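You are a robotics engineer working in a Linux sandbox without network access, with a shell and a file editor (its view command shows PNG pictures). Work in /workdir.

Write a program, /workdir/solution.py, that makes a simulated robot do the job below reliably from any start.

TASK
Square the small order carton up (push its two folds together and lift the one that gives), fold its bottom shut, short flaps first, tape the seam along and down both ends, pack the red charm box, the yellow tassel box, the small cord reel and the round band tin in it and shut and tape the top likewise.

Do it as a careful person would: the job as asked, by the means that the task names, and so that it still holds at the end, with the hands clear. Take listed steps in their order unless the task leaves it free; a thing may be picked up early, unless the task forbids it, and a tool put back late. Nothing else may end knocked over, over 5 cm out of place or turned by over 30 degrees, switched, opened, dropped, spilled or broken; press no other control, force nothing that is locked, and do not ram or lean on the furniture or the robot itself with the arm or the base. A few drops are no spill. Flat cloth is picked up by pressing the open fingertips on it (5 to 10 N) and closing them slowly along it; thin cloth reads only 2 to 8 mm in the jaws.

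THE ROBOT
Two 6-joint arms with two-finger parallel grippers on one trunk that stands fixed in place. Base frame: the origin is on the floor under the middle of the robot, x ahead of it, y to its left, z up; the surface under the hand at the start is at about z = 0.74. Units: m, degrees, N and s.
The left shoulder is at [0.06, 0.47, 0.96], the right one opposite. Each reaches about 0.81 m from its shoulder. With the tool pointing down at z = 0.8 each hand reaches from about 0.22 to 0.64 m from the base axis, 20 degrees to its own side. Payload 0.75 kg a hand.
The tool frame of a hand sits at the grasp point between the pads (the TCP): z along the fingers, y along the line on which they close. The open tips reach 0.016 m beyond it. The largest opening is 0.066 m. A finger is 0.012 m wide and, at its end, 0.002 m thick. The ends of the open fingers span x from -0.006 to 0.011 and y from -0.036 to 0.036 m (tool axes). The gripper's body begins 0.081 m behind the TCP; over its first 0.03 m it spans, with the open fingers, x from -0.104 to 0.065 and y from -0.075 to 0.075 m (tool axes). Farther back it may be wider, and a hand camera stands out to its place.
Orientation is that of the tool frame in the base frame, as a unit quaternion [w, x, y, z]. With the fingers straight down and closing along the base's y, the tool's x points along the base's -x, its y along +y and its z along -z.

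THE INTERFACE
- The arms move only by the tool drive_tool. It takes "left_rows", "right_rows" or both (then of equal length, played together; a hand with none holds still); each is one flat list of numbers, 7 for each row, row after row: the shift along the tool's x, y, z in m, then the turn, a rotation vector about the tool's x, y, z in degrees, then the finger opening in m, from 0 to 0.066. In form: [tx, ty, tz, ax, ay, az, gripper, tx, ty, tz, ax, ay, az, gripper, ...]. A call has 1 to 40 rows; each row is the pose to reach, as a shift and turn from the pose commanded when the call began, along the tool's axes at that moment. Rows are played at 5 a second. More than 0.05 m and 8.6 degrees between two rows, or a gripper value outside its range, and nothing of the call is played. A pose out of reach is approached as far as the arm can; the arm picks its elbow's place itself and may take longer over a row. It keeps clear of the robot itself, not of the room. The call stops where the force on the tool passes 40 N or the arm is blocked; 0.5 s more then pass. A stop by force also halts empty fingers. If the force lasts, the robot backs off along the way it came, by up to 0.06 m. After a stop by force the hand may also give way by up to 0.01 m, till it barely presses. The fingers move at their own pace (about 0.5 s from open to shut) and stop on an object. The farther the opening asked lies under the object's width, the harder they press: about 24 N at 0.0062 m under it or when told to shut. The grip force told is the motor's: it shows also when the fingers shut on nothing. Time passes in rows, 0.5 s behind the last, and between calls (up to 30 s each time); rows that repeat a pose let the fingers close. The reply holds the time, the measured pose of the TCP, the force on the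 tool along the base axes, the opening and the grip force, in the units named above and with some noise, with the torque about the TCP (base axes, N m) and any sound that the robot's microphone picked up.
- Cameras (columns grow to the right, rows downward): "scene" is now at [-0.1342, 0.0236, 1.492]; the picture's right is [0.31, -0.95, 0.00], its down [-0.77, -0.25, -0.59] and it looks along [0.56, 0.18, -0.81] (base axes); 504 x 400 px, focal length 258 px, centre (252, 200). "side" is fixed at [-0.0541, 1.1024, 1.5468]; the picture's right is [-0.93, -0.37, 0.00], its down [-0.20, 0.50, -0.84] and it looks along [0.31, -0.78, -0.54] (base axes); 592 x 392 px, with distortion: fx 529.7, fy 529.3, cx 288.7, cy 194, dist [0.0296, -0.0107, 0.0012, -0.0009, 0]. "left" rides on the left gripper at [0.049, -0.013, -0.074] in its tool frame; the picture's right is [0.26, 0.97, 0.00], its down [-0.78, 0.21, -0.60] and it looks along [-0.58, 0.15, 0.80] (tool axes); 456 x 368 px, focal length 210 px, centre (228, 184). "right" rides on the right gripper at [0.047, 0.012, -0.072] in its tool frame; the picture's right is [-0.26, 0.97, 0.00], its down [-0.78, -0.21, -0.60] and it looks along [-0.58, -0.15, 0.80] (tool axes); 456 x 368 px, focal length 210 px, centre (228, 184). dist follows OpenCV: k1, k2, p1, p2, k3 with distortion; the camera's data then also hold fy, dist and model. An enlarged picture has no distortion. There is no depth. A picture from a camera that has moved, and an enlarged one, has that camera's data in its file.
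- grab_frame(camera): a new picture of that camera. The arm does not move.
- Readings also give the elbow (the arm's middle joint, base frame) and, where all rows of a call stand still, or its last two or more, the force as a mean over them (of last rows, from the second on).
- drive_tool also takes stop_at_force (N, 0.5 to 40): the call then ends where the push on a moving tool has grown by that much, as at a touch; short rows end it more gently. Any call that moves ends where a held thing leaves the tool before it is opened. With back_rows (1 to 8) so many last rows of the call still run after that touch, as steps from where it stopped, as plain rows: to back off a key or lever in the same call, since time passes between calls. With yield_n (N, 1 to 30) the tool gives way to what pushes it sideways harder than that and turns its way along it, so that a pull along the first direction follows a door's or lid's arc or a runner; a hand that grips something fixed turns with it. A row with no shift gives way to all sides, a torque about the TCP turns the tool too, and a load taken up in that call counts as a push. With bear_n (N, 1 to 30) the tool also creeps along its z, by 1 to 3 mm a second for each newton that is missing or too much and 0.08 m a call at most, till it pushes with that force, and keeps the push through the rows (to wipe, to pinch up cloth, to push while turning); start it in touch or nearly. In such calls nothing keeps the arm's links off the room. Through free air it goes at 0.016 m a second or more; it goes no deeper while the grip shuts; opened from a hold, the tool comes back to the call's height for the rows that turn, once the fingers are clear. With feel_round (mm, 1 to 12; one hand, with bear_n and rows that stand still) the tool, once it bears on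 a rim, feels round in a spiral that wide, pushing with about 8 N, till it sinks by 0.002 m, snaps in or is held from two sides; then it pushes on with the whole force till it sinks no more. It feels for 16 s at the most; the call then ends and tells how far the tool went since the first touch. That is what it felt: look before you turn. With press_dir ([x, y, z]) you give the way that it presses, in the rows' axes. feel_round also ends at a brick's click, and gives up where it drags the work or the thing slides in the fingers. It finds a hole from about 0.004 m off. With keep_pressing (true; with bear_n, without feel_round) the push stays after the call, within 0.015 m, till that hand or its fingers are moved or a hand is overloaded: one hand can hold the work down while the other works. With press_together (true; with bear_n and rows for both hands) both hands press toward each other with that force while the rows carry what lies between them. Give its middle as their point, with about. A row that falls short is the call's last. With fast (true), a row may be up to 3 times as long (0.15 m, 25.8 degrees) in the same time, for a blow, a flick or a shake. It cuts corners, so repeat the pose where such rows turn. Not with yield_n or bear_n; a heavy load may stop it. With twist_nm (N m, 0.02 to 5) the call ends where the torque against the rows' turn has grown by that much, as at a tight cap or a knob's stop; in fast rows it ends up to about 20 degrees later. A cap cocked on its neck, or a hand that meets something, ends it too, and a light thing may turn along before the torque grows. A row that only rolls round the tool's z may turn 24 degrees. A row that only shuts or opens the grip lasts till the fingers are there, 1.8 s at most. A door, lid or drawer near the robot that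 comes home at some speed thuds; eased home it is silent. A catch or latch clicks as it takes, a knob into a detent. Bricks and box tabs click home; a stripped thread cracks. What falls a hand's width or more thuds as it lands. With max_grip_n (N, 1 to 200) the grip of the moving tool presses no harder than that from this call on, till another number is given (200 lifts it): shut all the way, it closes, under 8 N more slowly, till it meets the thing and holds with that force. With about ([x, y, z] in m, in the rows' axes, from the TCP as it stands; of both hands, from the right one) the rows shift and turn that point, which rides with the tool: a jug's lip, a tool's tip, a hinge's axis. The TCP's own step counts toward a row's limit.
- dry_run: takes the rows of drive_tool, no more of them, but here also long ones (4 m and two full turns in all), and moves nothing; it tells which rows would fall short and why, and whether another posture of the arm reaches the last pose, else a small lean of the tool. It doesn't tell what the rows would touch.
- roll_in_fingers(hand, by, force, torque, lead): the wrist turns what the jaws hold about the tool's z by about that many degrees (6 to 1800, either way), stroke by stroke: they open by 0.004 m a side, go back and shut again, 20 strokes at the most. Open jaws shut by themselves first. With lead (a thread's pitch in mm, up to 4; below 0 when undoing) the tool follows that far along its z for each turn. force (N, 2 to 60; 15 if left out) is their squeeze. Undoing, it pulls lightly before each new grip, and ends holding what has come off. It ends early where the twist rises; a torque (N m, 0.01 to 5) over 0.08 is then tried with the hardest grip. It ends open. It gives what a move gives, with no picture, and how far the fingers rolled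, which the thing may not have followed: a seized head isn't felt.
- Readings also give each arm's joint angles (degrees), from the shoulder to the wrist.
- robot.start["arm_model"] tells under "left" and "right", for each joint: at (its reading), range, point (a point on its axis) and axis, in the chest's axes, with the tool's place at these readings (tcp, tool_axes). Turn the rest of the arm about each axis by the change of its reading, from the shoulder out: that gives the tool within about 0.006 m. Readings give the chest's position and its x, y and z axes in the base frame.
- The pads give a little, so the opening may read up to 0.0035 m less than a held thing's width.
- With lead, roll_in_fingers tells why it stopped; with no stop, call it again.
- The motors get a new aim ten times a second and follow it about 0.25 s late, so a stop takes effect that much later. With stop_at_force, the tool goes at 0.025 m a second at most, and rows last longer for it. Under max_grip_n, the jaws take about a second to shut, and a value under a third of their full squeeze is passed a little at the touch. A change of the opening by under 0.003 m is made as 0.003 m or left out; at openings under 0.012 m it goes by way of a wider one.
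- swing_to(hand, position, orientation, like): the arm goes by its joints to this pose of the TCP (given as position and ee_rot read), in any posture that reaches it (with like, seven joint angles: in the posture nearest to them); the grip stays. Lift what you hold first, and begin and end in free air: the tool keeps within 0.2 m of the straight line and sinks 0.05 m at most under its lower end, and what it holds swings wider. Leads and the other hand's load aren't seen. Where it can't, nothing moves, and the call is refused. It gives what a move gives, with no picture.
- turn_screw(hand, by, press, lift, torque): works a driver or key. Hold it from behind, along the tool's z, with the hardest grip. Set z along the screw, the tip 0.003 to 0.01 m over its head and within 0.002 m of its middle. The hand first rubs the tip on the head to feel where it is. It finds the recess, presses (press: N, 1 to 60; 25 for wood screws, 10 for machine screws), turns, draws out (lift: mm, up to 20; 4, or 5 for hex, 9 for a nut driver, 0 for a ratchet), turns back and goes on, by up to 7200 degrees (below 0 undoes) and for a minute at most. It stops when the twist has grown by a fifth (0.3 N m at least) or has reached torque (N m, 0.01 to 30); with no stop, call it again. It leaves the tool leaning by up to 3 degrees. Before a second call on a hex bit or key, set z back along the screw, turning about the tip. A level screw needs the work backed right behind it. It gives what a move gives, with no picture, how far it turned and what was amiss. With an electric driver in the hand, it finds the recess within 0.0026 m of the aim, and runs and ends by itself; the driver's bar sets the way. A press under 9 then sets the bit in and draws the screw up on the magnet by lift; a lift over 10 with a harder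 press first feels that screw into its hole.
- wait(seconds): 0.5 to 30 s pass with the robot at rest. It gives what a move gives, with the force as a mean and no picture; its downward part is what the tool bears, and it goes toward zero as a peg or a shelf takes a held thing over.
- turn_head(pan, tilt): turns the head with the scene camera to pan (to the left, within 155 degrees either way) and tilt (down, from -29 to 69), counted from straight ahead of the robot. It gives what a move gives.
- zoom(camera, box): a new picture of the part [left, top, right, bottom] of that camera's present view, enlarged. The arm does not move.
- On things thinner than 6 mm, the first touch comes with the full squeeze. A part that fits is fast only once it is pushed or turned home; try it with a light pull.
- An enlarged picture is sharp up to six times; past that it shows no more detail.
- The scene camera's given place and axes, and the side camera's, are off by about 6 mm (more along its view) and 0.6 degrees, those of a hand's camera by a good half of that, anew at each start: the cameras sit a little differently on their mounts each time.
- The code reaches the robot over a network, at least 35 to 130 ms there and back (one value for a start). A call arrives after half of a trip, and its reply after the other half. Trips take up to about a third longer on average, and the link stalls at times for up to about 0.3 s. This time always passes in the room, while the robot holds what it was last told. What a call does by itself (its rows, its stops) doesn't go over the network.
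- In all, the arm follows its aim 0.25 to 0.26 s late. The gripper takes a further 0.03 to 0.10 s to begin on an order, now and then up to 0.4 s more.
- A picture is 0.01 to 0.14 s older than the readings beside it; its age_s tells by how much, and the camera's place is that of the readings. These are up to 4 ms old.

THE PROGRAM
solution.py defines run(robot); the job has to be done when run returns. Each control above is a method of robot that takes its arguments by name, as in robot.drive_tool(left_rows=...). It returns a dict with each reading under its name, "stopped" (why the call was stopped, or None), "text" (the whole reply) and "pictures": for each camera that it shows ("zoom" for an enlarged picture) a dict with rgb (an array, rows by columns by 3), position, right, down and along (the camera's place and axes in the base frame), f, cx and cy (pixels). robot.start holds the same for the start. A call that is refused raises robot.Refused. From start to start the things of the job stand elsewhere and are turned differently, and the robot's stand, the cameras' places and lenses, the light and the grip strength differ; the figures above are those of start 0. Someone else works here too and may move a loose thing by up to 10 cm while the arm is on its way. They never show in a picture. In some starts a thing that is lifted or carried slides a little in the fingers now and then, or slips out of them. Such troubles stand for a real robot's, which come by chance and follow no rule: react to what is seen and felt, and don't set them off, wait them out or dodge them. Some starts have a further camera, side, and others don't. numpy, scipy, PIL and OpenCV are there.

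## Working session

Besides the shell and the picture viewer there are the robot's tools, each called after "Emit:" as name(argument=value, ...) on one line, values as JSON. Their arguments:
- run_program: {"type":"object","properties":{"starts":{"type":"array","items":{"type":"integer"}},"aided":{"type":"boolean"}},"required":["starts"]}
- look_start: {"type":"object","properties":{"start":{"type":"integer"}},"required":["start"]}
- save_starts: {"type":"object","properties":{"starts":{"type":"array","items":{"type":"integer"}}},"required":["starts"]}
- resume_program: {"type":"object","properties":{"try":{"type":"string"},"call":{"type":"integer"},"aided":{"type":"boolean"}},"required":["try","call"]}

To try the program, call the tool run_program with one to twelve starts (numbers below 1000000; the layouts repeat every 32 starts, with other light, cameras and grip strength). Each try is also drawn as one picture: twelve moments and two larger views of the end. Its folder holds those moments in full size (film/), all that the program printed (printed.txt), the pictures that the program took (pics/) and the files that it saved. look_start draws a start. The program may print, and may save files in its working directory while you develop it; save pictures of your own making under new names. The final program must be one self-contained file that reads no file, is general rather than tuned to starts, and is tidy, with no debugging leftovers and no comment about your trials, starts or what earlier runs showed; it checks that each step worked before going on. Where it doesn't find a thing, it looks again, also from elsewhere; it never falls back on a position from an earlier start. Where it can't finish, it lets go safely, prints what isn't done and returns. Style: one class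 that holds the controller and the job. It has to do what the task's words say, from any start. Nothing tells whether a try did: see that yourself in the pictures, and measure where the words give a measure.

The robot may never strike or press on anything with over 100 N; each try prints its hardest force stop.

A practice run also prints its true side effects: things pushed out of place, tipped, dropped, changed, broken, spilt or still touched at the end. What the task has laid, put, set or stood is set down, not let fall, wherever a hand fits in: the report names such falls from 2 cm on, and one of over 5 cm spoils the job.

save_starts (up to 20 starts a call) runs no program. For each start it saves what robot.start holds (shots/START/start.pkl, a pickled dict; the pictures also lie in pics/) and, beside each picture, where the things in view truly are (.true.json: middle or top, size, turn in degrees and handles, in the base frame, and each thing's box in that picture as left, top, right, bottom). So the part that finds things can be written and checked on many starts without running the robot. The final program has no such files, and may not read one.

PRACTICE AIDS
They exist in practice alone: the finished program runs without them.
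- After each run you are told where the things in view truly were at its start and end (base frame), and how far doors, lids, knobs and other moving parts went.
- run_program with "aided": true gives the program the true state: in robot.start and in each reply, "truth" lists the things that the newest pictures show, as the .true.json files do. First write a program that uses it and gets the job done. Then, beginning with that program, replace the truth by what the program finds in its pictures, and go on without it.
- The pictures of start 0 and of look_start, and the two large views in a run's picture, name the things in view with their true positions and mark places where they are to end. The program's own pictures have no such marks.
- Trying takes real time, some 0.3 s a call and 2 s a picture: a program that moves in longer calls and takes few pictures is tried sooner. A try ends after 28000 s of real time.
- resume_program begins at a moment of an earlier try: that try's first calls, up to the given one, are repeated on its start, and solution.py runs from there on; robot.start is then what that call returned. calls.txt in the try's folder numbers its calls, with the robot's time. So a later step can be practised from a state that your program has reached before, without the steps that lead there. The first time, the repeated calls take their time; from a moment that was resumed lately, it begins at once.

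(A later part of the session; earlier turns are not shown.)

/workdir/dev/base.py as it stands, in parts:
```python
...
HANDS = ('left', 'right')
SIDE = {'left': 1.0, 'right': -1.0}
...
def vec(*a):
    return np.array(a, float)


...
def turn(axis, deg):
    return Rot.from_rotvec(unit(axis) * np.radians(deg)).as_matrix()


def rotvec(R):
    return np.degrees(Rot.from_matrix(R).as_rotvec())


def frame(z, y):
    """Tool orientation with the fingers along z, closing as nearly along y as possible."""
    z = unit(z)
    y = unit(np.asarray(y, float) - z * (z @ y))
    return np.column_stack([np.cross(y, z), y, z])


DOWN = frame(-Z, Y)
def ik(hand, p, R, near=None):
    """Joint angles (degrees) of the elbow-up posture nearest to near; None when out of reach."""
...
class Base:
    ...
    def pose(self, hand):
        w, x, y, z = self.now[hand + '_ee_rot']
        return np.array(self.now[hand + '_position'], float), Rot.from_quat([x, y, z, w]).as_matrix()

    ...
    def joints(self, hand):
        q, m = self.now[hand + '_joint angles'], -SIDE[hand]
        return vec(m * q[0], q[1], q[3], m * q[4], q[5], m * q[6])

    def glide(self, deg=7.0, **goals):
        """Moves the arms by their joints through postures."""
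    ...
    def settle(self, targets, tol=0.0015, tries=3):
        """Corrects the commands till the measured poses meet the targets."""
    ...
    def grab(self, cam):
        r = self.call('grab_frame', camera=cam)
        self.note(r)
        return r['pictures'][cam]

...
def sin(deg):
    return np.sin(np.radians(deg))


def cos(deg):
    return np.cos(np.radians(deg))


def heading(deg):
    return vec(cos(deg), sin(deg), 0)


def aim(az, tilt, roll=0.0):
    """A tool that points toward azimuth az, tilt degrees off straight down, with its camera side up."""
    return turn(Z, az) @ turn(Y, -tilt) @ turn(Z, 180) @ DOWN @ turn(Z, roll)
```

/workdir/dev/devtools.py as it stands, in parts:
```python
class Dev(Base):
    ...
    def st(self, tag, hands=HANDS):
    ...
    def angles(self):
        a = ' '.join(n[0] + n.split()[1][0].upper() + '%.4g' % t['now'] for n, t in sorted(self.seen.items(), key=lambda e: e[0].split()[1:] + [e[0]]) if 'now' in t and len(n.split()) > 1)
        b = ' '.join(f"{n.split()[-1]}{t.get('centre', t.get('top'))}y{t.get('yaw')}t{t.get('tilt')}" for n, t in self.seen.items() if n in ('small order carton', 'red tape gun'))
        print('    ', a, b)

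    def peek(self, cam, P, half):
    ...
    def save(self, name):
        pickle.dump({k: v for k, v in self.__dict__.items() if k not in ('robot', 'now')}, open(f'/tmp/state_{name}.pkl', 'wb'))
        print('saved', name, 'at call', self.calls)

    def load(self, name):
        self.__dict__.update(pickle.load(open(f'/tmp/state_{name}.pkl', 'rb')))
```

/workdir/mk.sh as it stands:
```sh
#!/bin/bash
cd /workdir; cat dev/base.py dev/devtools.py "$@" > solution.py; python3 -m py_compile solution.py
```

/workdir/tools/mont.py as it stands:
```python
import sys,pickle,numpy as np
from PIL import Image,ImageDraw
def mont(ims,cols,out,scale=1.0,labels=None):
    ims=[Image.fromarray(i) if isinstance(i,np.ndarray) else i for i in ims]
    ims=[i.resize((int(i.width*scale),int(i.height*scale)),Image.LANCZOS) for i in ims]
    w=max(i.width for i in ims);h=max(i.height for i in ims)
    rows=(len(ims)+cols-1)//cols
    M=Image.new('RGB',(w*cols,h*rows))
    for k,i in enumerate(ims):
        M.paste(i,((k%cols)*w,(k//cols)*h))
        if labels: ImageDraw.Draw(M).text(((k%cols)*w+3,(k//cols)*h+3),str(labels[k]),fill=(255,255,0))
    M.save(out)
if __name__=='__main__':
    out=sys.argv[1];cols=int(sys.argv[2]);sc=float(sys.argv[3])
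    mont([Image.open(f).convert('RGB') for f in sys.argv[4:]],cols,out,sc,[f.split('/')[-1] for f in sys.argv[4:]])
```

```bash
cd /workdir; for f in e5 e14 e15 e16 e17 e18; do echo "=== $f"; cat dev/$f.py; done; cat tools/last.sh tools/out.sh; ls runs
```

```text
=== e5

def gunR(t, lean):
    a=np.radians(lean); u=-(Z*np.cos(a)+t*np.sin(a)); w=np.cross(Z,t); return np.column_stack([u,np.cross(w,u),w])
def run(robot):
    j = Dev(robot)
    j.call('turn_head', pan=-12, tilt=48); j.views={}
    def gun(P=[.46,-.34,.8],h=.2,cam='scene'):
        j.peek(cam,P,h)
        t=j.T['red tape gun']; print('   gun', 'seen' if 'red tape gun' in j.seen else 'OLD', t['centre'], t['yaw'], t['tilt'])
        return t
    beta,tu,tz=25,-.070,.75
    t={'centre':[.461,-.338,.769],'yaw':5}
    G=turn(Z,t['yaw']); roll=vec(*t['centre'][:2],0)+G@vec(.0345,.009,0)
    b=np.radians(beta)
    R=G@frame(vec(np.sin(b),0,-np.cos(b)),Y)
    p=roll+G@vec(tu,-.026,tz)-.016*R[:,2]
    j.go(right=[(vec(.36,-.33,.98),DOWN,.045),(p+Z*.06,R,.045)],left=(vec(.40,.215,.80),frame(-Z,Y),.05))
    j.settle({'right':(p+Z*.045,R)})
    j.go(step=.02,right=(j.cmd['right'][0]-Z*.045,None)); j.settle({'right':(p,R)},tries=2); j.st('at %d'%beta,['right'])
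    j.go(right=(None,None,0.0),hold=3); j.st('shut',['right'])
    c=j.cmd['right'][0]
    j.go(step=.02,right=(c+Z*.15,None),hold=3); j.st('lift',['right']); t=gun()
    G=turn(Z,t['yaw'])@turn(Y,t['tilt']); roller=vec(*t['centre'])+G@vec(.1415,-.053,0)
    p,R=j.pose('right'); RG=G.T@R; GRIP=G.T@(p-roller); print('grip',GRIP,rotvec(RG@DOWN.T))
    j.RG,j.GRIP=RG,GRIP
    def at(r,a,t=Y): G=gunR(t,a); return (r+G@GRIP,G@RG)
    q=ik('right',*at(vec(.43,-.135,.83),15),vec(55,20,90,-55,60,-100)); print(q, j.joints('right')); q0=j.joints('right'); j.glide(right=[q0+vec(5,-12,-12,0,10,0),q]); j.st('swung',['right']); print(j.now['right_joint angles'])
    j.go(step=.01,left=(vec(.40,.215,.745),None)); j.st('hold',['left'])
    j.settle({'right':at(vec(.43,-.135,.79),15)}); j.st('over',['right'])
    gun([.43,-.13,.85],.2,'side'); gun([.43,-.13,.85],.2); j.grab('left')
    j.save('a')
    for k in range(4):
        j.go(step=.01,right=(j.cmd['right'][0]-Z*.012,None),hold=2); j.st('down',['right'])
    gun([.43,-.13,.78],.1,'side')
    c=j.cmd['right'][0]
    for d in (.03,.06,.1):
        j.go(step=.008,right=(c+Y*d,None),hold=2); j.st('pull',['right'])
    gun([.43,-.1,.78],.15,'side'); gun([.43,-.1,.8],.2)
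    j.save('b')
    j.go(step=.008,right=(c+Y*d+Z*.07,None),hold=2); j.st('raise',['right'])
    gun([.43,-.1,.78],.15,'side'); gun([.43,-.1,.8],.2)
    j.save('c')
=== e14

def sin(a): return np.sin(np.radians(a))
def cos(a): return np.cos(np.radians(a))
def run(robot):
    j = Dev(robot)
    j.call('turn_head', pan=3, tilt=50); j.views={}
    x0,yl,yr=.432,.255,-.155
    def look():
        j.peek('scene',[.4,.05,.87],.36); j.angles()
    def L(tip,t,F=np.zeros(3)):
        R=turn(X,-t)@frame(-Z,X)
        return (*loaded('left',tip-.016*R[:,2],R,F,tip),.05)
    def Rt(tip,psi,t,F=np.zeros(3)):
        R=turn(Z,psi)@turn(X,t)@DOWN
        return (*loaded('right',tip-.016*R[:,2]+R[:,1]*.033+Y*.008*sin(psi),R,F,tip),.066)
    def tip(h): p,R=j.pose(h); return p+.016*R[:,2]-(.033*R[:,1] if h=='right' else 0)
    a={'left':vec(x0,yl+.018,.76),'right':vec(x0,yr-.012,.76)}
    j.go(left=L(a['left']+Z*.08,16),right=Rt(a['right']+Z*.08,-85,22))
    j.go(left=L(a['left'],16),right=Rt(a['right'],-85,22))
    for h in HANDS:
        j.go(step=.004,stop_at_force=3,**{h:(j.cmd[h][0]-Z*.04,None)})
        a[h][2]=tip(h)[2]
    a['left'][1]=yl+.006; a['right'][1]=yr
    j.go(step=.008,hold=1,left=L(a['left'],16,vec(0,-20,-3)),right=Rt(a['right'],-85,22,vec(0,20,-3))); j.st('in')
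    a={h:vec(x0,tip(h)[1]+(.008 if h=='right' else 0),a[h][2]) for h in HANDS}; print(a)
    def shift(th): return vec(0,np.interp(th,[22,65],[0,-.115]),0)
    def push(th):
        d=unit(vec(0,.24+.17*cos(th),-.17*sin(th))); return d*min(20,3.4/(sin(th)*d[1]+cos(th)*d[2]))
    def both(th):
        tl=np.interp(th,[48,85],[16,46]); F=push(th)
        return (L(a['left']+shift(th)+Z*(.006*(sin(tl)-sin(16))+np.interp(th,[15,25],[0,.002])),tl,vec(0,-F[1],np.interp(th,[15,25],[-2,0]))),
                Rt(a['right']+shift(th)+vec(0,.17*(1-cos(th)),.17*sin(th)+np.interp(th,[40,85],[.002,-.018])),np.interp(th,[25,70],[-85,0]),np.interp(th,[60,85],[22,30]),F))
    def arc(ths):
        w=[both(th) for th in ths]
        j.go(step=.012,hold=1,left=[k[0] for k in w],right=[k[1] for k in w]); j.st(str(ths[-1])); look()
    arc([6,12,17,22]); arc([30,40,50]); arc([60,70]); arc([78,85])
    j.save('a')
    R=j.cmd['right'][1]
    j.go(hold=7,right=(None,None),bear_n=8,press_dir=list(R.T@-Z),keep_pressing=True); j.st('pressed'); look()
    p=j.cmd['left'][0]
    j.go(step=.02,left=[(p+vec(0,.02,.015),None),(p+vec(0,.12,.2),None)]); j.st('left off'); look()
    j.save('b')
=== e15

def sin(a): return np.sin(np.radians(a))
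def cos(a): return np.cos(np.radians(a))
def run(robot):
    j = Dev(robot); j.load('sq')
    def look():
        j.peek('scene',[.4,.05,.87],.36); j.angles()
    p,R=j.pose('right'); j.cmd['right']=(p+vec(0,.005,-.003),R)
    t0=p+.016*R[:,2]-.033*R[:,1]; rho=t0[2]-.742; print(t0,rho)
    def Rt(th,t,dz=0):
        R=turn(X,t)@DOWN
        tip=t0+vec(0,-rho*cos(th)+.005,rho*(sin(th)-1)+dz)
        return (tip-.016*R[:,2]+R[:,1]*.033,R)
    for ths in ([96,102,108,114],[122,130,140],[150,160]):
        j.go(step=.01,hold=1,right=[Rt(th,np.interp(th,[90,114,140],[30,30,35]),-.004) for th in ths]); j.st(str(ths[-1])); look()
    for ths in ([150,140,130,120],[110,100,90],[80,70,60,50]):
        j.go(step=.01,hold=1,right=[Rt(th,35,.01) for th in ths]); j.st(str(ths[-1])); look()
    j.go(right=(j.cmd['right'][0]+vec(0,-.05,.05),None)); look()
    j.call('wait',seconds=20); look()
    j.save('c')
=== e16

def sin(a): return np.sin(np.radians(a))
def cos(a): return np.cos(np.radians(a))
def run(robot):
    j = Dev(robot); j.load('free')
    def look():
        j.peek('scene',[.4,.03,.9],.36); j.angles()
    def clamp(c,B,off,lean,F,out=0):
        n,u,w=B.T; r={}
        for h in HANDS:
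            s=SIDE[h]; z=-s*u*cos(lean)+n*sin(lean); R=frame(z,np.cross(z,-n))
            tip=c+s*u*(.1235+out+.006*sin(lean))+off*w
            r[h]=(*loaded(h,tip-.016*z,R,-s*u*F,tip),.066 if h=="left" else 0.0)
        return r
    def go(ws,**kw): return j.go(**{h:[w[h] for w in ws] for h in HANDS},**kw)
    c=vec(.4505,.0535,.8285); B=turn(Z,1)
    go([clamp(c+Z*.1,B,.04,0,0,.05),clamp(c,B,.04,0,0,.02)]); j.st('pre')
    go([clamp(c,B,.04,0,8)],step=.008,hold=1); j.st('clamp')
    go([clamp(c+Z*.135,B,.04,0,10)],step=.02); j.st('lift')
    d=vec(.40,.0,.876)
    go([clamp(c+Z*.135+(d+Z*.08-c-Z*.135)*a/90,turn(Y,a),.04,np.interp(a,[75,90],[0,5]),10) for a in (15,30,45,60,75,90)]); j.st('rolled'); look()
    B=turn(Y,90)
    go([clamp(d,B,.04,15,5)],step=.008,hold=1); j.st('down'); look()
    go([clamp(d,B,.04,15,0,.03)],step=.012); j.st('free'); look()
    j.save('up')
    zr=.9265
    cc=(np.array(j.T['left wall']['centre'])+j.T['right wall']['centre'])/2 if 0 else np.array(j.T['small order carton']['centre'])+turn(Z,j.T['small order carton']['yaw']+90)@X*.0865; Q=turn(Z,j.T['small order carton']['yaw']+90); print(cc)
    def short(phi,t,r=.05,out=0.003):
        w={}
        for h in HANDS:
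            s=SIDE[h]; z=vec(0,-s*sin(t),-cos(t)); R=frame(z,np.cross(z,Z))
            tip=vec(cc[0],cc[1],zr)+Q@(vec(0,s*.12,0)+r*vec(0,-s*sin(phi),cos(phi))+out*vec(0,s*cos(phi),sin(phi)))
            w[h]=(tip-.016*z,R,0.0)
        return w
    go([short(0,65,out=.035)]); j.st('pre')
    go([short(p,np.interp(p,[0,110],[65,28])) for p in (0,15,30,45,60,75,90)],step=.012,hold=1); j.st('90'); look()
    go([short(p,np.interp(p,[0,110],[65,28])) for p in (100,110,120,130,140)],step=.008,hold=3); j.st('140'); look()
    go([short(110,28),short(70,28),short(50,28,.08)],step=.015); j.st('off'); look()
    j.call('wait',seconds=10); look()
    j.save('short')
=== e17

def sin(a): return np.sin(np.radians(a))
def cos(a): return np.cos(np.radians(a))
def run(robot):
    j = Dev(robot); j.load('short30')
    def look():
        j.peek('scene',[.4,.0,.92],.3); j.angles()
    def go(ws,**kw): return j.go(**{h:[w[h] for w in ws] for h in HANDS},**kw)
    cc=vec(.397,-.002,.9265); Q=turn(Z,-1)
    def short(phi,t,r=.05,out=0.003):
        w={}
        for h in HANDS:
            s=SIDE[h]; z=vec(0,-s*sin(t),-cos(t)); R=frame(z,np.cross(z,Z))
            tip=cc+Q@(vec(0,s*.12,0)+r*vec(0,-s*sin(phi),cos(phi))+out*vec(0,s*cos(phi),sin(phi)))
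            w[h]=(tip-.016*z,R,0.0)
        return w
    if MODE=='creep':
        for top,t in ((140,10),(155,1),(155,20)):
            go([short(p,np.interp(p,[110,155],[28,15])) for p in np.linspace(70,top,7)],step=.012,hold=2); j.st('in'); j.call('wait',seconds=t); look()
            go([short(110,28),short(70,28),short(50,28,.08)],step=.015); j.st('off'); look()
        return
    def long(phi,out=.005,r=.06):
        w={}
        for h in HANDS:
            s=SIDE[h]; z=vec(0,-s*sin(50),-cos(50)); R=frame(z,np.cross(z,Z))
            tip=cc+Q@(vec(s*.0865,s*.025,.0035)+r*vec(-s*sin(phi),0,cos(phi))+out*vec(s*cos(phi),0,sin(phi)))
            w[h]=(tip-.016*z,R,0.0)
        return w
    up=lambda w,d:{h:(w[h][0]+d,)+w[h][1:] for h in w}
    go([up(short(50,28,.08),Z*.07),up(long(0,.03),Z*.07),long(0,.03)]); j.st('pre'); look()
    for ps in ((0,10,20),(30,45),(60,75,90)):
        go([long(p) for p in ps],step=.008,hold=1); j.st(str(ps)); look()
    j.save('long')
    go([long(70),long(45),long(25),up(long(20,.03),Z*.04)],step=.015); j.st('off'); look()
=== e18

def run(robot):
    j = Dev(robot)
    def look():
        j.peek('scene',[.4,.0,.92],.3); j.angles()
    j.views={}
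    def go(ws,**kw): return j.go(**{h:[w[h] for w in ws] for h in HANDS},**kw)
    def at(tip,R,g=0.0): return (tip-.016*R[:,2],R,g)
    def spin(c,yaw,f,out=0,dz=0):
        u=heading(yaw); n=heading(yaw-90)
        return {h:at(c+SIDE[h]*(.09*u+(.0915+out)*n)+Z*dz,aim(-SIDE[h]*90-22*(1-f),62)) for h in HANDS}
    c0=vec(.397,-.002,.89); c1=vec(.375,-.04,.89)
    go([{h:(j.cmd[h][0]+vec(0,SIDE[h]*.1,.06),None) for h in HANDS},spin(c0,89,0,.03,.15),spin(c0,89,0,.025)]); j.st('pre')
    go([spin(c0+(c1-c0)*f,89+83*f,f) for f in np.linspace(0,1,10)],step=.015,hold=1); j.st('turned')
    go([spin(c1,172,1,.04)]); look()
    T=j.T['small order carton']; yaw=T['yaw']+180; cc=vec(*T['centre'][:2],.9265)+heading(yaw-90)*.0865; print(cc,yaw)
    n=heading(yaw-90); u=heading(yaw)
    def long(phi,out=.004,r=.06,dz=0):
        return {h:at(cc+SIDE[h]*n*(.0865-r*sin(phi)+out*cos(phi))+Z*(.0035+dz+r*cos(phi)+out*sin(phi)),aim(yaw-90+(180 if h=='left' else 0),np.interp(phi,[0,90],[65,45]))) for h in HANDS}
    go([long(0,.03)])
    for ps in ((0,10,20),(30,45,60,75,90)):
        go([long(p) for p in ps],step=.008,hold=1); j.st(str(ps)); look()
    j.call('wait',seconds=8)
    go([long(70),long(45),long(25),long(20,.03,dz=.04)],step=.015); j.st('off'); look()
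    j.cc,j.yaw=cc,yaw
    j.save('tent')
#!/bin/bash
# montage of the pictures taken in the last run: last.sh cols scale [first last]
cd /workdir; R=runs/$(ls runs | tail -1); F=$(ls $R/pics/*.png | grep -v /000_ | sed -n "${3:-1},${4:-\$}p"); python3 tools/mont.py view/a.png $1 $2 $F; echo $R
#!/bin/bash
cd /workdir; R=runs/$(ls runs | tail -1); sed -n "${1:-1},${2:-\$}p" $R/printed.txt | sed 's/ gun\[.*//' | cut -c1-${3:-210}
003_start1
004_start1
005_start0
006_start0
007_start0
008_start0
009_start0
010_start0
011_start0
012_start0
013_start0
014_start0
015_start0
016_start0
017_start0
018_start0
019_start0
020_start0
021_start0
022_start0
023_start0
024_start0
025_start0
026_start0
027_start0
028_start0
029_start0
030_start0
031_start0
032_start0
033_start0
```

```bash
cd /workdir; ls runs/016_start0 runs/016_start0/pics view; cat runs/016_start0/printed.txt | cut -c1-200; cat runs/033_start0/printed.txt | cut -c1-220; cat /tmp/k2.py; cat shots/0/*scene*.true.json | head -c 3000; ls shots/0
```

```text
runs/016_start0:
calls.txt
film
film.png
pics
printed.txt
solution.py

runs/016_start0/pics:
000_left.json
000_left.png
000_right.json
000_right.png
000_scene.json
000_scene.png
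000_side.json
000_side.png
009_scene.json
009_scene.png
010_zoom.json
010_zoom.png
016_side.json
016_side.png
017_zoom.json
017_zoom.png
018_zoom.json
018_zoom.png
019_left.json
019_left.png
025_zoom.json
025_zoom.png
030_zoom.json
030_zoom.png
031_zoom.json
031_zoom.png
034_zoom.json
034_zoom.png
035_zoom.json
035_zoom.png

view:
a.png
b.png
[4|7s] at 25: R [0.421,-0.359,0.764] e[1,5,2] r[1,0,-1] F[0,0,1] g45.0
[5|9s] shut: R [0.422,-0.358,0.764] e[1,6,2] r[1,0,-1] F[1,2,2] g22.4
[6|12s] lift: R [0.411,-0.364,0.898] e[-9,-1,-14] r[0,2,0] F[1,1,-6] g21.8
   gun seen [0.45, -0.342, 0.892] 8.0 15
grip [-0.18322912  0.03621791 -0.00476257] [ -1.02532894 -37.57668685  -2.65544585]
[  59.88861992   17.19896902   90.87714095  -57.47362574   62.72838576
 -102.30463714] [ 20.1  -1.5 128.1 -11.9  32.3  23.4]
[9|19s] swung: R [0.43,-0.126,1.012] e[-4,-3,-5] r[1,1,-1] F[-2,-3,-4] g21.8
[59.9, 16.7, 0.0, 92.1, -56.6, 62.2, -100.9]
[10|21s] hold: L [0.404,0.211,0.766] e[0,0,0] r[0,0,0] F[-2,3,8] g49.2 STOP row 6 (left hand): the force on the tool passed its limit at 43 N (the readings are 
   TEXT 11 stops so far: 1, the hardest at 43 N
   TEXT 12 stops so far: 1, the hardest at 43 N
[12|23s] over: R [0.435,-0.122,0.976] e[-5,-2,-4] r[2,1,-1] F[0,0,-2] g21.8
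   gun seen [0.431, -0.15, 0.941] -90.0 90
   gun seen [0.431, -0.151, 0.941] -90.0 90
saved a at call 16
   TEXT 17 stops so far: 1, the hardest at 43 N
[17|25s] down: R [0.435,-0.123,0.963] e[-5,-3,-4] r[2,1,-1] F[0,0,-3] g21.8
   TEXT 18 stops so far: 1, the hardest at 43 N
[18|26s] down: R [0.435,-0.122,0.952] e[-5,-2,-3] r[2,1,-1] F[0,1,-4] g21.8
   TEXT 19 stops so far: 1, the hardest at 43 N
[19|28s] down: R [0.437,-0.121,0.949] e[-3,-1,5] r[2,0,-1] F[0,0,4] g21.8
   TEXT 20 stops so far: 1, the hardest at 43 N
[20|29s] down: R [0.439,-0.119,0.944] e[-1,1,13] r[1,-1,0] F[0,0,11] g21.8
   gun seen [0.436, -0.147, 0.912] -90.0 89
   TEXT 22 stops so far: 1, the hardest at 43 N
[22|31s] pull: R [0.443,-0.096,0.942] e[3,-6,10] r[0,-1,0] F[0,-3,10] g22.4
   TEXT 23 stops so far: 1, the hardest at 43 N
[23|33s] pull: R [0.445,-0.067,0.94] e[5,-7,8] r[0,-1,0] F[0,-3,7] g23.0
   TEXT 24 stops so far: 1, the hardest at 43 N
[24|35s] pull: R [0.437,-0.022,0.93] e[-3,-2,-2] r[1,1,-1] F[-1,-2,0] g21.8
   gun seen [0.419, -0.049, 0.906] -147.0 65
   gun seen [0.419, -0.049, 0.906] -147.0 65
saved b at call 26
   TEXT 27 stops so far: 1, the hardest at 43 N
[27|38s] raise: R [0.436,-0.023,0.976] e[-4,-3,-26] r[0,2,-1] F[2,0,-7] g21.8
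   gun seen [0.418, -0.049, 0.952] -146.0 65
   gun seen [0.418, -0.049, 0.952] -146.0 65
saved c at call 29
[1|160s] pre: L [0.524,0.096,0.918] e[4,-4,20] r[-1,-2,0] F[0,-1,0] g0.0 R [0.275,-0.096,0.911] e[1,7,14] r[1,-2,1] F[1,0,1] g0.0
[2|165s] turned: L [0.302,0.073,0.904] e[4,-4,7] r[-1,-1,0] F[2,-1,-3] g0.0 R [0.453,-0.154,0.91] e[1,4,12] r[1,-1,0] F[-3,-1,0] g0.0
     bB0 fB-1.1 lB88.3 rB87.1 bT-0 fT0.9 rT-0 bW92.3 lW87.7 rW87.7 carton[0.357, -0.126, 0.876]y-4.0t90
[ 0.36303393 -0.03971071  0.9265    ] 176.0
[7|170s] (0,10,20): L [0.378,0.053,1.01] e[9,9,15] r[-1,-1,1] F[-2,6,1] g0.0 R [0.362,-0.128,1.008] e[5,-5,12] r[1,-1,-1] F[-1,-6,1] g0.0
     bB12.2 fB13.2 lB88.3 rB87.3 bT-0 fT0.9 rT-0 bW92 lW88 rW88 carton[0.357, -0.126, 0.876]y-4.0t90
[9|173s] (30,45,60,75,90): L [0.374,-0.001,0.97] e[8,1,25] r[-2,-2,1] F[1,1,6] g0.0 R [0.366,-0.076,0.966] e[6,1,20] r[2,-1,0] F[1,0,6] g0.0
     bB66.7 fB69.1 lB89.1 rB89.1 bT-0.5 fT1.3 rT-0 bW91.6 lW88.4 rW88.4 carton[0.357, -0.127, 0.876]y-4.0t90
[12|184s] off: L [0.371,0.066,1.049] e[0,-2,4] r[-1,-1,0] F[2,-2,-1] g0.0 R [0.354,-0.147,1.047] e[-1,1,2] r[1,0,0] F[1,0,-2] g0.0
     bB38.7 fB40 lB88.3 rB88.2 bT-0.4 fT1.2 lT-0 bW91.7 lW88.3 rW88.3 carton[0.357, -0.127, 0.876]y-4.0t90
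saved tent at call 13
import sys; sys.path.insert(0,'/workdir/dev')
from base import *
np.set_printoptions(suppress=True,precision=0,linewidth=200)
def sin(a): return np.sin(np.radians(a))
def cos(a): return np.cos(np.radians(a))
def gunR(t, lean):
    u=-(Z*cos(lean)+t*sin(lean)); w=np.cross(Z,t); return np.column_stack([u,np.cross(w,u),w])
GRIP=vec(-.184,.036,-.005); RG=frame(vec(sin(39),0,-cos(39)),Y)
def path(c,t,rim,l0=-5,l1=55):
    P=[(c-t*.135+Z*(rim-.06),l0),(c-t*.135+Z*(rim+.012),l0),(c-t*.06+Z*(rim+.015),0),(c+Z*(rim+.015),5),(c+t*.12+Z*(rim+.015),20),(c+t*.135+Z*rim,l1),(c+t*.135+Z*(rim-.055),l1)]
    return [(r+gunR(t,a)@GRIP,gunR(t,a)@RG) for r,a in P]
if __name__=='__main__':
  for az in (150,165,180,195,210,225):
    t=turn(Z,az)@X
    for x in (.34,.38,.42):
        row=[]
        for y in (0,-.05,-.1,-.15):
            dm=0;q5=999;q6=0;q4=0
            for rim in (.93,.845):
                q=vec(40,20,90,-80,60,-100)
                for p,R in path(vec(x,y,0),t,rim):
                    dm=max(dm,np.linalg.norm(p-.2*R[:,2]-vec(.06,-.47,.96)))
                    q1=ik('right',p,R,q)
                    if q1 is not None: q=q1; q5=min(q5,abs(q[4])); q6=max(q6,abs(q[5])); q4=max(q4,abs(q[3]))
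            row.append('d%.2f q5>%3d q4<%3d q6<%3d'%(dm,q5,q4,q6))
        print(az,x,' | '.join(row))
  t=-X
  for rim in (.93,.845):
    q=vec(40,20,90,-80,60,-100)
    for p,R in path(vec(.37,-.08,0),t,rim):
        q=ik('right',p,R,q); print(q, (p*1000), (p-.2*R[:,2])*1000)
pics
start.pklcat: 'shots/0/*scene*.true.json': No such file or directory
```

View /workdir/start0/pics/000_scene.png

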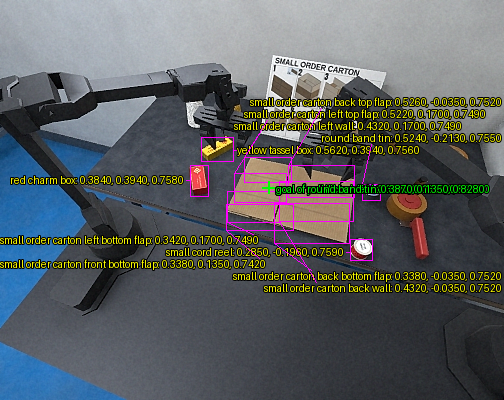

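```bash
cd /workdir; python3 tools/mont.py view/a.png 2 1.2 runs/016_start0/pics/017_zoom.png runs/016_start0/pics/025_zoom.png runs/016_start0/pics/030_zoom.png runs/016_start0/pics/019_left.png; ls shots/0/pics; cat shots/0/pics/*scene*.true.json | python3 -c "
import json,sys
d=json.load(sys.stdin)
for t in (d if isinstance(d,list) else d.get('things',d)): print(t)"; ls view dev tools
```

```text
000_left.json
000_left.png
000_left.true.json
000_right.json
000_right.png
000_right.true.json
000_scene.json
000_scene.png
000_scene.true.json
000_side.json
000_side.png
000_side.true.json
{'name': 'small order carton', 'centre': [0.432, 0.135, 0.742], 'size': [0.24, 0.101, 0.004], 'yaw': -90.0, 'tilt': 0, 'foot_top_z': [0.74, 0.743]}
{'name': 'red charm box', 'centre': [0.384, 0.394, 0.758], 'size': [0.11, 0.052, 0.036], 'yaw': -149.0, 'tilt': 0, 'foot_top_z': [0.74, 0.776], 'box': [190, 165, 208, 196]}
{'name': 'small order carton inside', 'top': [0.387, 0.135, 0.828], 'size': [0.228, 0.158], 'yaw': -90.0}
{'name': 'yellow tassel box', 'centre': [0.562, 0.394, 0.756], 'size': [0.125, 0.045, 0.032], 'yaw': 148.0, 'tilt': 0, 'foot_top_z': [0.74, 0.772], 'box': [201, 137, 233, 161]}
{'name': 'small cord reel', 'centre': [0.285, -0.196, 0.759], 'size': [0.054, 0.054, 0.038], 'yaw': 19.0, 'tilt': 0, 'foot_top_z': [0.74, 0.778], 'box': [350, 239, 372, 260]}
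{'name': 'round band tin', 'centre': [0.524, -0.213, 0.755], 'size': [0.054, 0.054, 0.03], 'yaw': 101.0, 'tilt': 0, 'foot_top_z': [0.74, 0.77], 'box': [362, 184, 380, 200]}
{'name': 'small order carton left bottom flap', 'centre': [0.342, 0.17, 0.749], 'handles': [[0.307, 0.143, 0.75]], 'moves': 'turns', 'axis': [0.0, -1.0, 0.03], 'pivot': [0.385, 0.17, 0.749], 'now': 0.0, 'shut_open': [90.0, 0.0], 'box': [227, 191, 279, 222]}
{'name': 'small order carton left wall', 'centre': [0.432, 0.17, 0.749], 'moves': 'turns', 'axis': [-1.0, 0.0, 0.0], 'pivot': [0.432, 0.085, 0.75], 'now': 2.0, 'shut_open': [90.0, 0.0], 'box': [234, 173, 286, 202]}
{'name': 'small order carton front bottom flap', 'centre': [0.338, 0.135, 0.742], 'handles': [[0.303, 0.174, 0.742]], 'moves': 'turns', 'axis': [0.0, 1.0, 0.0], 'pivot': [0.381, 0.135, 0.742], 'now': 0.0, 'shut_open': [90.0, 0.0], 'box': [226, 204, 293, 230]}
{'name': 'small order carton back bottom flap', 'centre': [0.338, -0.035, 0.752], 'handles': [[0.303, -0.074, 0.752]], 'moves': 'turns', 'axis': [0.0, -1.0, 0.0], 'pivot': [0.381, -0.035, 0.752], 'now': 0.0, 'shut_open': [90.0, 0.0], 'box': [274, 203, 349, 243]}
{'name': 'small order carton left top flap', 'centre': [0.522, 0.17, 0.749], 'handles': [[0.557, 0.17, 0.749]], 'moves': 'turns', 'axis': [0.0, 1.0, -0.03], 'pivot': [0.479, 0.17, 0.749], 'now': 0.0, 'shut_open': [90.0, 0.0], 'box': [244, 157, 291, 182]}
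{'name': 'small order carton back wall', 'centre': [0.432, -0.035, 0.752], 'moves': 'turns', 'axis': [-1.0, 0.0, 0.0], 'pivot': [0.432, -0.155, 0.75], 'now': 178.0, 'shut_open': [90.0, 0.0], 'box': [279, 181, 353, 221]}
{'name': 'small order carton front top flap', 'centre': [0.526, 0.135, 0.742], 'handles': [[0.561, 0.135, 0.742]], 'moves': 'turns', 'axis': [0.0, -1.0, 0.0], 'pivot': [0.483, 0.135, 0.742], 'now': 0.0, 'shut_open': [90.0, 0.0]}
{'name': 'small order carton back top flap', 'centre': [0.526, -0.035, 0.752], 'handles': [[0.561, -0.035, 0.752]], 'moves': 'turns', 'axis': [0.0, 1.0, 0.0], 'pivot': [0.483, -0.035, 0.752], 'now': 0.0, 'shut_open': [90.0, 0.0], 'box': [288, 165, 354, 197]}
dev:
base.py
devtools.py
e1.py
e10.py
e11.py
e12.py
e13.py
e14.py
e15.py
e16.py
e17.py
e18.py
e2.py
e3.py
e4.py
e5.py
e6.py
e7.py
e8.py
e9.py
stiff.log

tools:
last.sh
mont.py
out.sh
rect.py
summ.py

view:
a.png
b.png
```

View /workdir/view/a.png

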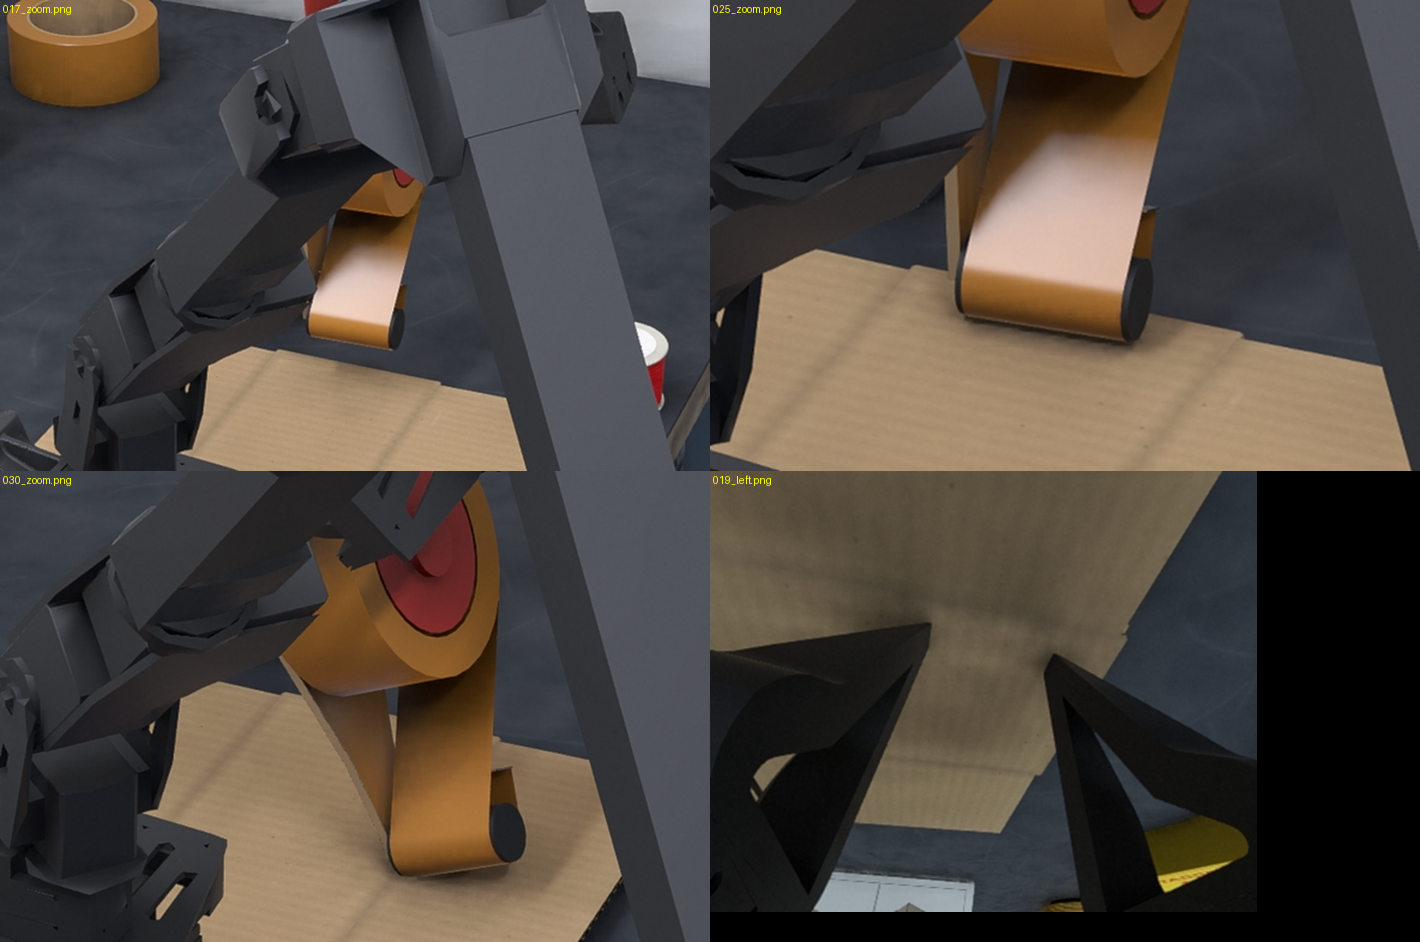

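```bash
cd /workdir; cat > dev/e19.py <<'E'

def gunR(t, lean):
    u=-(Z*cos(lean)+t*sin(lean)); w=np.cross(Z,t); return np.column_stack([u,np.cross(w,u),w])
def run(robot):
    j = Dev(robot)
    cc=vec(.397,-.002,.9265); Q=turn(Z,-1)
    for h in HANDS:
        s=SIDE[h]; t=28; phi=50; z=vec(0,-s*sin(t),-cos(t)); R=frame(z,np.cross(z,Z))
        tip=cc+Q@(vec(0,s*.12,0)+.08*vec(0,-s*sin(phi),cos(phi))+.003*vec(0,s*cos(phi),sin(phi)))
        j.cmd[h]=(tip-.016*z,R)
    j.st('sync')
    def look():
        j.peek('scene',[.4,.0,.92],.3); j.angles()
    j.views={}
    def go(ws,**kw): return j.go(**{h:[w[h] for w in ws] for h in HANDS},**kw)
    def at(tip,R,g=0.0): return (tip-.016*R[:,2],R,g)
    def spin(c,yaw,f,out=0,dz=0):
        u=heading(yaw); n=heading(yaw-90)
        return {h:at(c+SIDE[h]*(.09*u+(.0915+out)*n)+Z*dz,aim(-SIDE[h]*90-22*(1-f),62)) for h in HANDS}
    c0=vec(.397,-.002,.89); c1=vec(.39,-.06,.89)
    go([{h:(j.cmd[h][0]+vec(0,SIDE[h]*.1,.06),None) for h in HANDS},spin(c0,89,0,.03,.15),spin(c0,89,0,.025)]); j.st('pre')
    go([spin(c0+(c1-c0)*f,89+61*f,f*.75) for f in np.linspace(0,1,10)],step=.015,hold=1); j.st('turned')
    go([spin(c1,150,.75,.04)]); look()
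    T=j.T['small order carton']; yaw=T['yaw']+180; cc=vec(*T['centre'][:2],.9265)+heading(yaw-90)*.0865; print(cc,yaw)
    n=heading(yaw-90); u=heading(yaw)
    def long(phi,out=.004,r=.06,dz=0,swing=0):
        w={}
        for h in HANDS:
            tip=cc+SIDE[h]*n*(.0865-r*sin(phi)+out*cos(phi))+Z*(.0035+dz+r*cos(phi)+out*sin(phi))
            t=np.interp(phi,[0,90],[65,45])
            if h=='left':
                R=aim(yaw+90+swing,t); y=R[:,1]*np.sign(R[:,1]@u); w[h]=at(tip+u*.035+y*.033,R,.066)
            else: w[h]=at(tip-u*.04,aim(yaw-90,t))
        return w
    go([long(0,.03)])
    go([long(p) for p in (0,10,20,30,45,60,75,90)],step=.01,hold=1); j.st('90'); look()
    go([long(90,dz=-.002,swing=s) for s in (15,30,50)]+[long(90,dz=-.012,swing=50)],step=.01,hold=1); j.st('swing'); look()
    j.cc,j.yaw=cc,yaw
    j.go(right=[(j.cmd['right'][0]+Z*.06-n*.03,None)]); j.st('right off'); look()
    beta,tu,tz=25,-.070,.75
    t={'centre':[.461,-.338,.769],'yaw':5}
    G=turn(Z,t['yaw']); roll=vec(*t['centre'][:2],0)+G@vec(.0345,.009,0)
    R=G@frame(vec(sin(beta),0,-cos(beta)),Y)
    p=roll+G@vec(tu,-.026,tz)-.016*R[:,2]
    j.go(right=[(p+Z*.2,R,.045),(p+Z*.06,R,.045)])
    j.settle({'right':(p+Z*.045,R)})
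    j.go(step=.02,right=(j.cmd['right'][0]-Z*.045,None)); j.settle({'right':(p,R)},tries=2); j.st('at %d'%beta,['right'])
    j.go(right=(None,None,0.0),hold=3); j.st('shut',['right'])
    c=j.cmd['right'][0]
    j.go(step=.02,right=(c+Z*.15,None),hold=3); j.st('lift',['right'])
    j.peek('scene',[.46,-.34,.9],.2); t=j.T['red tape gun']; print('gun','red tape gun' in j.seen,t)
    G=turn(Z,t['yaw'])@turn(Y,t['tilt']); roller=vec(*t['centre'])+G@vec(.1415,-.053,0)
    p,R=j.pose('right'); RG=G.T@R; GRIP=G.T@(p-roller); print('grip',GRIP,rotvec(RG@DOWN.T))
    j.RG,j.GRIP=RG,GRIP
    def gun(r,a): G=gunR(u,a); return (r+G@GRIP,G@RG)
    q=ik('right',*gun(cc-u*.17+Z*.03,0),vec(35,20,90,-55,60,-100)); print(q, j.joints('right')); q0=j.joints('right')
    j.glide(right=[q0+vec(0,-15,-20,0,15,0),q]); j.st('swung',['right']); print(j.now['right_joint angles'])
    j.settle({'right':gun(cc-u*.16-Z*.055,0)}); j.st('ready'); look(); j.grab('right'); j.grab('left')
    j.peek('side',cc,.25)
    j.save('gun')
E
./mk.sh dev/e19.py
```

```text
(no output)
```

Emit:
resume_program(try="031_start0", call=68, aided=true)

```text
start 0: the program ran to its end; ended at 204 s after 29 calls; force stops 0; side effects: order gun is still touched; order carton back top is still touched; picture: runs/034_start0/film.png
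truly, at the start (base frame, m): small order carton middle [0.432, 0.135, 0.742], turned -90.0 degrees; red charm box middle [0.384, 0.394, 0.758], turned -149.0 degrees; small order carton inside top [0.387, 0.135, 0.828], turned -90.0 degrees; yellow tassel box middle [0.562, 0.394, 0.756], turned 148.0 degrees; small cord reel middle [0.285, -0.196, 0.759], turned 19.0 degrees; round band tin middle [0.524, -0.213, 0.755], turned 101.0 degrees; small order carton left bottom flap middle [0.342, 0.17, 0.749], turned to 0.0 degrees (shut 90.0, open 0.0); small order carton left wall middle [0.432, 0.17, 0.749], turned to 2.0 degrees (shut 90.0, open 0.0); small order carton front bottom flap middle [0.338, 0.135, 0.742], turned to 0.0 degrees (shut 90.0, open 0.0); small order carton back bottom flap middle [0.338, -0.035, 0.752], turned to 0.0 degrees (shut 90.0, open 0.0); small order carton left top flap middle [0.522, 0.17, 0.749], turned to 0.0 degrees (shut 90.0, open 0.0); small order carton back wall middle [0.432, -0.035, 0.752], turned to 178.0 degrees (shut 90.0, open 0.0); small order carton front top flap middle [0.526, 0.135, 0.742], turned to 0.0 degrees (shut 90.0, open 0.0); small order carton back top flap middle [0.526, -0.035, 0.752], turned to 0.0 degrees (shut 90.0, open 0.0)
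truly, at the end (base frame, m): small order carton middle [0.354, -0.139, 0.762], turned 19.0 degrees; red charm box middle [0.384, 0.394, 0.758], turned -149.0 degrees; yellow tassel box middle [0.562, 0.394, 0.756], turned 148.0 degrees; small cord reel middle [0.293, -0.246, 0.759], turned 9.0 degrees; round band tin middle [0.524, -0.213, 0.755], turned 101.0 degrees; red tape gun middle [0.538, -0.12, 1.021], turned 132.0 degrees; small order carton back top flap middle [0.355, -0.038, 0.933], turned to -2.0 degrees (shut 90.0, open 0.0); small order carton left top flap middle [0.227, -0.088, 0.866], turned to -0.0 degrees (shut 90.0, open 0.0); small order carton back wall middle [0.385, -0.127, 0.932], turned to 91.6 degrees (shut 90.0, open 0.0); small order carton front top flap middle [0.324, -0.051, 0.762], turned to 0.8 degrees (shut 90.0, open 0.0); small order carton left wall middle [0.256, -0.172, 0.867], turned to 88.4 degrees (shut 90.0, open 0.0); small order carton right top flap middle [0.454, -0.009, 0.826], turned to -0.0 degrees (shut 90.0, open 0.0); small order carton back bottom flap middle [0.414, -0.215, 0.924], turned to 12.5 degrees (shut 90.0, open 0.0); small order carton left bottom flap middle [0.312, -0.204, 0.86], turned to 88.3 degrees (shut 90.0, open 0.0); small order carton right bottom flap middle [0.46, -0.155, 0.836], turned to 85.5 degrees (shut 90.0, open 0.0); small order carton right wall middle [0.483, -0.094, 0.827], turned to 88.4 degrees (shut 90.0, open 0.0)
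truly, parts that move: small order carton left bottom flap turns from 90 (shut) to 0 (open) degrees: 0 at the start, 0 to 89.6 on the way, 88.3 at the end; small order carton left wall turns from 90 (shut) to 0 (open) degrees: 2 at the start, 2 to 90.5 on the way, 88.4 at the end; small order carton front bottom flap turns from 90 (shut) to 0 (open) degrees: 0 at the start, -1.2 to 84 on the way, 46.1 at the end; small order carton back bottom flap turns from 90 (shut) to 0 (open) degrees: 0 at the start, 0 to 12.5 on the way, 12.5 at the end; small order carton left top flap turns from 90 (shut) to 0 (open) degrees: 0 at the start, 0 to 0 on the way, -0 at the end; small order carton back wall turns from 90 (shut) to 0 (open) degrees: 178 at the start, 89.5 to 178 on the way, 91.6 at the end; small order carton front top flap turns from 90 (shut) to 0 (open) degrees: 0 at the start, 0 to 5.6 on the way, 0.8 at the end; small order carton back top flap turns from 90 (shut) to 0 (open) degrees: 0 at the start, -2.7 to 0.1 on the way, -2 at the end
[0|156s] sync: L [0.393,0.07,0.974] e[-5,3,-21] r[2,2,-1] F[0,-1,-1] g0.0 R [0.395,-0.074,0.984] e[-1,-4,-10] r[-1,0,0] F[1,1,-2] g0.0
[1|160s] pre: L [0.517,0.099,0.895] e[-3,0,-3] r[0,1,-1] F[0,-1,0] g0.0 R [0.273,-0.1,0.902] e[-1,3,5] r[1,-1,0] F[1,0,1] g0.0
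[2|165s] turned: L [0.356,0.081,0.884] e[-3,3,-13] r[1,1,-1] F[3,-1,-3] g0.0 R [0.419,-0.198,0.901] e[-2,0,3] r[0,-1,0] F[-2,0,0] g0.0
     bB0 fB-1.2 lB88.3 rB87.1 bT0.1 fT1 rT-0 bW92.3 lW87.7 rW87.7 carton[0.316, -0.121, 0.876]y-28.0t90
[ 0.35660929 -0.04462503  0.9265    ] 152.0
[7|172s] 90: L [0.317,0.032,0.941] e[3,11,-5] r[1,1,0] F[-2,7,2] g65.0 R [0.38,-0.103,0.952] e[6,-6,6] r[0,-1,-1] F[-1,-4,3] g0.0
     bB2 fB83.5 lB89.6 rB89.1 bT-1.7 fT5.6 rT-0 bW92.3 lW87.7 rW87.7 carton[0.374, -0.174, 0.876]y6.0t90
[9|175s] swing: L [0.299,-0.003,0.927] e[-5,3,-6] r[1,1,-1] F[1,0,0] g65.6 R [0.376,-0.097,0.944] e[2,0,11] r[1,-1,0] F[1,0,4] g0.0
     bB1.4 fB84 lB89.6 rB89.2 bT-0.9 fT2.9 rT-0 bW92.3 lW87.7 rW87.7 carton[0.386, -0.189, 0.876]y14.0t90
[11|176s] right off: L [0.299,-0.003,0.927] e[-4,3,-6] r[1,1,-1] F[0,-2,0] g65.6 R [0.36,-0.123,0.991] e[0,1,-3] r[0,0,0] F[2,2,0] g0.0
     bB1.4 fB46.1 lB89.6 rB89.2 bT-0.9 fT2.1 lT-0 bW92.3 lW87.7 rW87.7 carton[0.373, -0.196, 0.876]y12.0t90
[17|185s] at 25: R [0.42,-0.359,0.764] e[4,5,3] r[1,-1,0] F[0,0,0] g44.6
[18|187s] shut: R [0.42,-0.359,0.764] e[5,5,3] r[1,-1,-1] F[2,1,1] g22.2
[19|190s] lift: R [0.41,-0.365,0.898] e[-6,-1,-13] r[0,1,0] F[0,0,-7] g21.8
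gun True {'name': 'red tape gun', 'centre': [0.45, -0.341, 0.891], 'size': [0.307, 0.125, 0.058], 'yaw': 8.0, 'tilt': 15, 'foot_top_z': [0.821, 0.962], 'handles': [[0.363, -0.371, 0.916]]}
grip [-0.18496808  0.03513932 -0.00471089] [ -0.88477708 -37.45134855  -2.76034798]
[  24.86173087   19.1949432    63.24675176 -143.64348914  -58.01373301
  -44.12928568] [ 20.2  -1.7 128.3 -11.7  32.3  23.5]
   TEXT 21 right hand out of reach, approached as far as the arm can: row 21 (row 21: the arm can't take that pose from this posture; short by 0.007 m and 4.0 degrees)
[21|195s] swung: R [0.574,-0.268,1.272] e[0,0,0] r[0,0,0] F[-1,-1,-4] g21.8
[21.7, -1.4, 0.0, 90.0, -72.5, 0.8, -4.0]
[24|203s] ready: L [0.293,-0.004,0.924] e[-10,3,-9] r[1,1,-1] F[-2,0,-3] g65.2 R [0.533,-0.128,1.05] e[19,-2,55] r[9,3,-9] F[5,0,19] g32.8
     bB12.5 lB88.3 rB85.5 bT-2.1 fT0.8 lT-0 rT-0 bW91.6 lW88.4 carton[0.354, -0.139, 0.762]y19.0t10 gun[0.539, -0.12, 1.021]y132.0t84
saved gun at call 29
```

```bash
cd /workdir; tools/last.sh 3 0.9
```

```text
runs/034_start0
```

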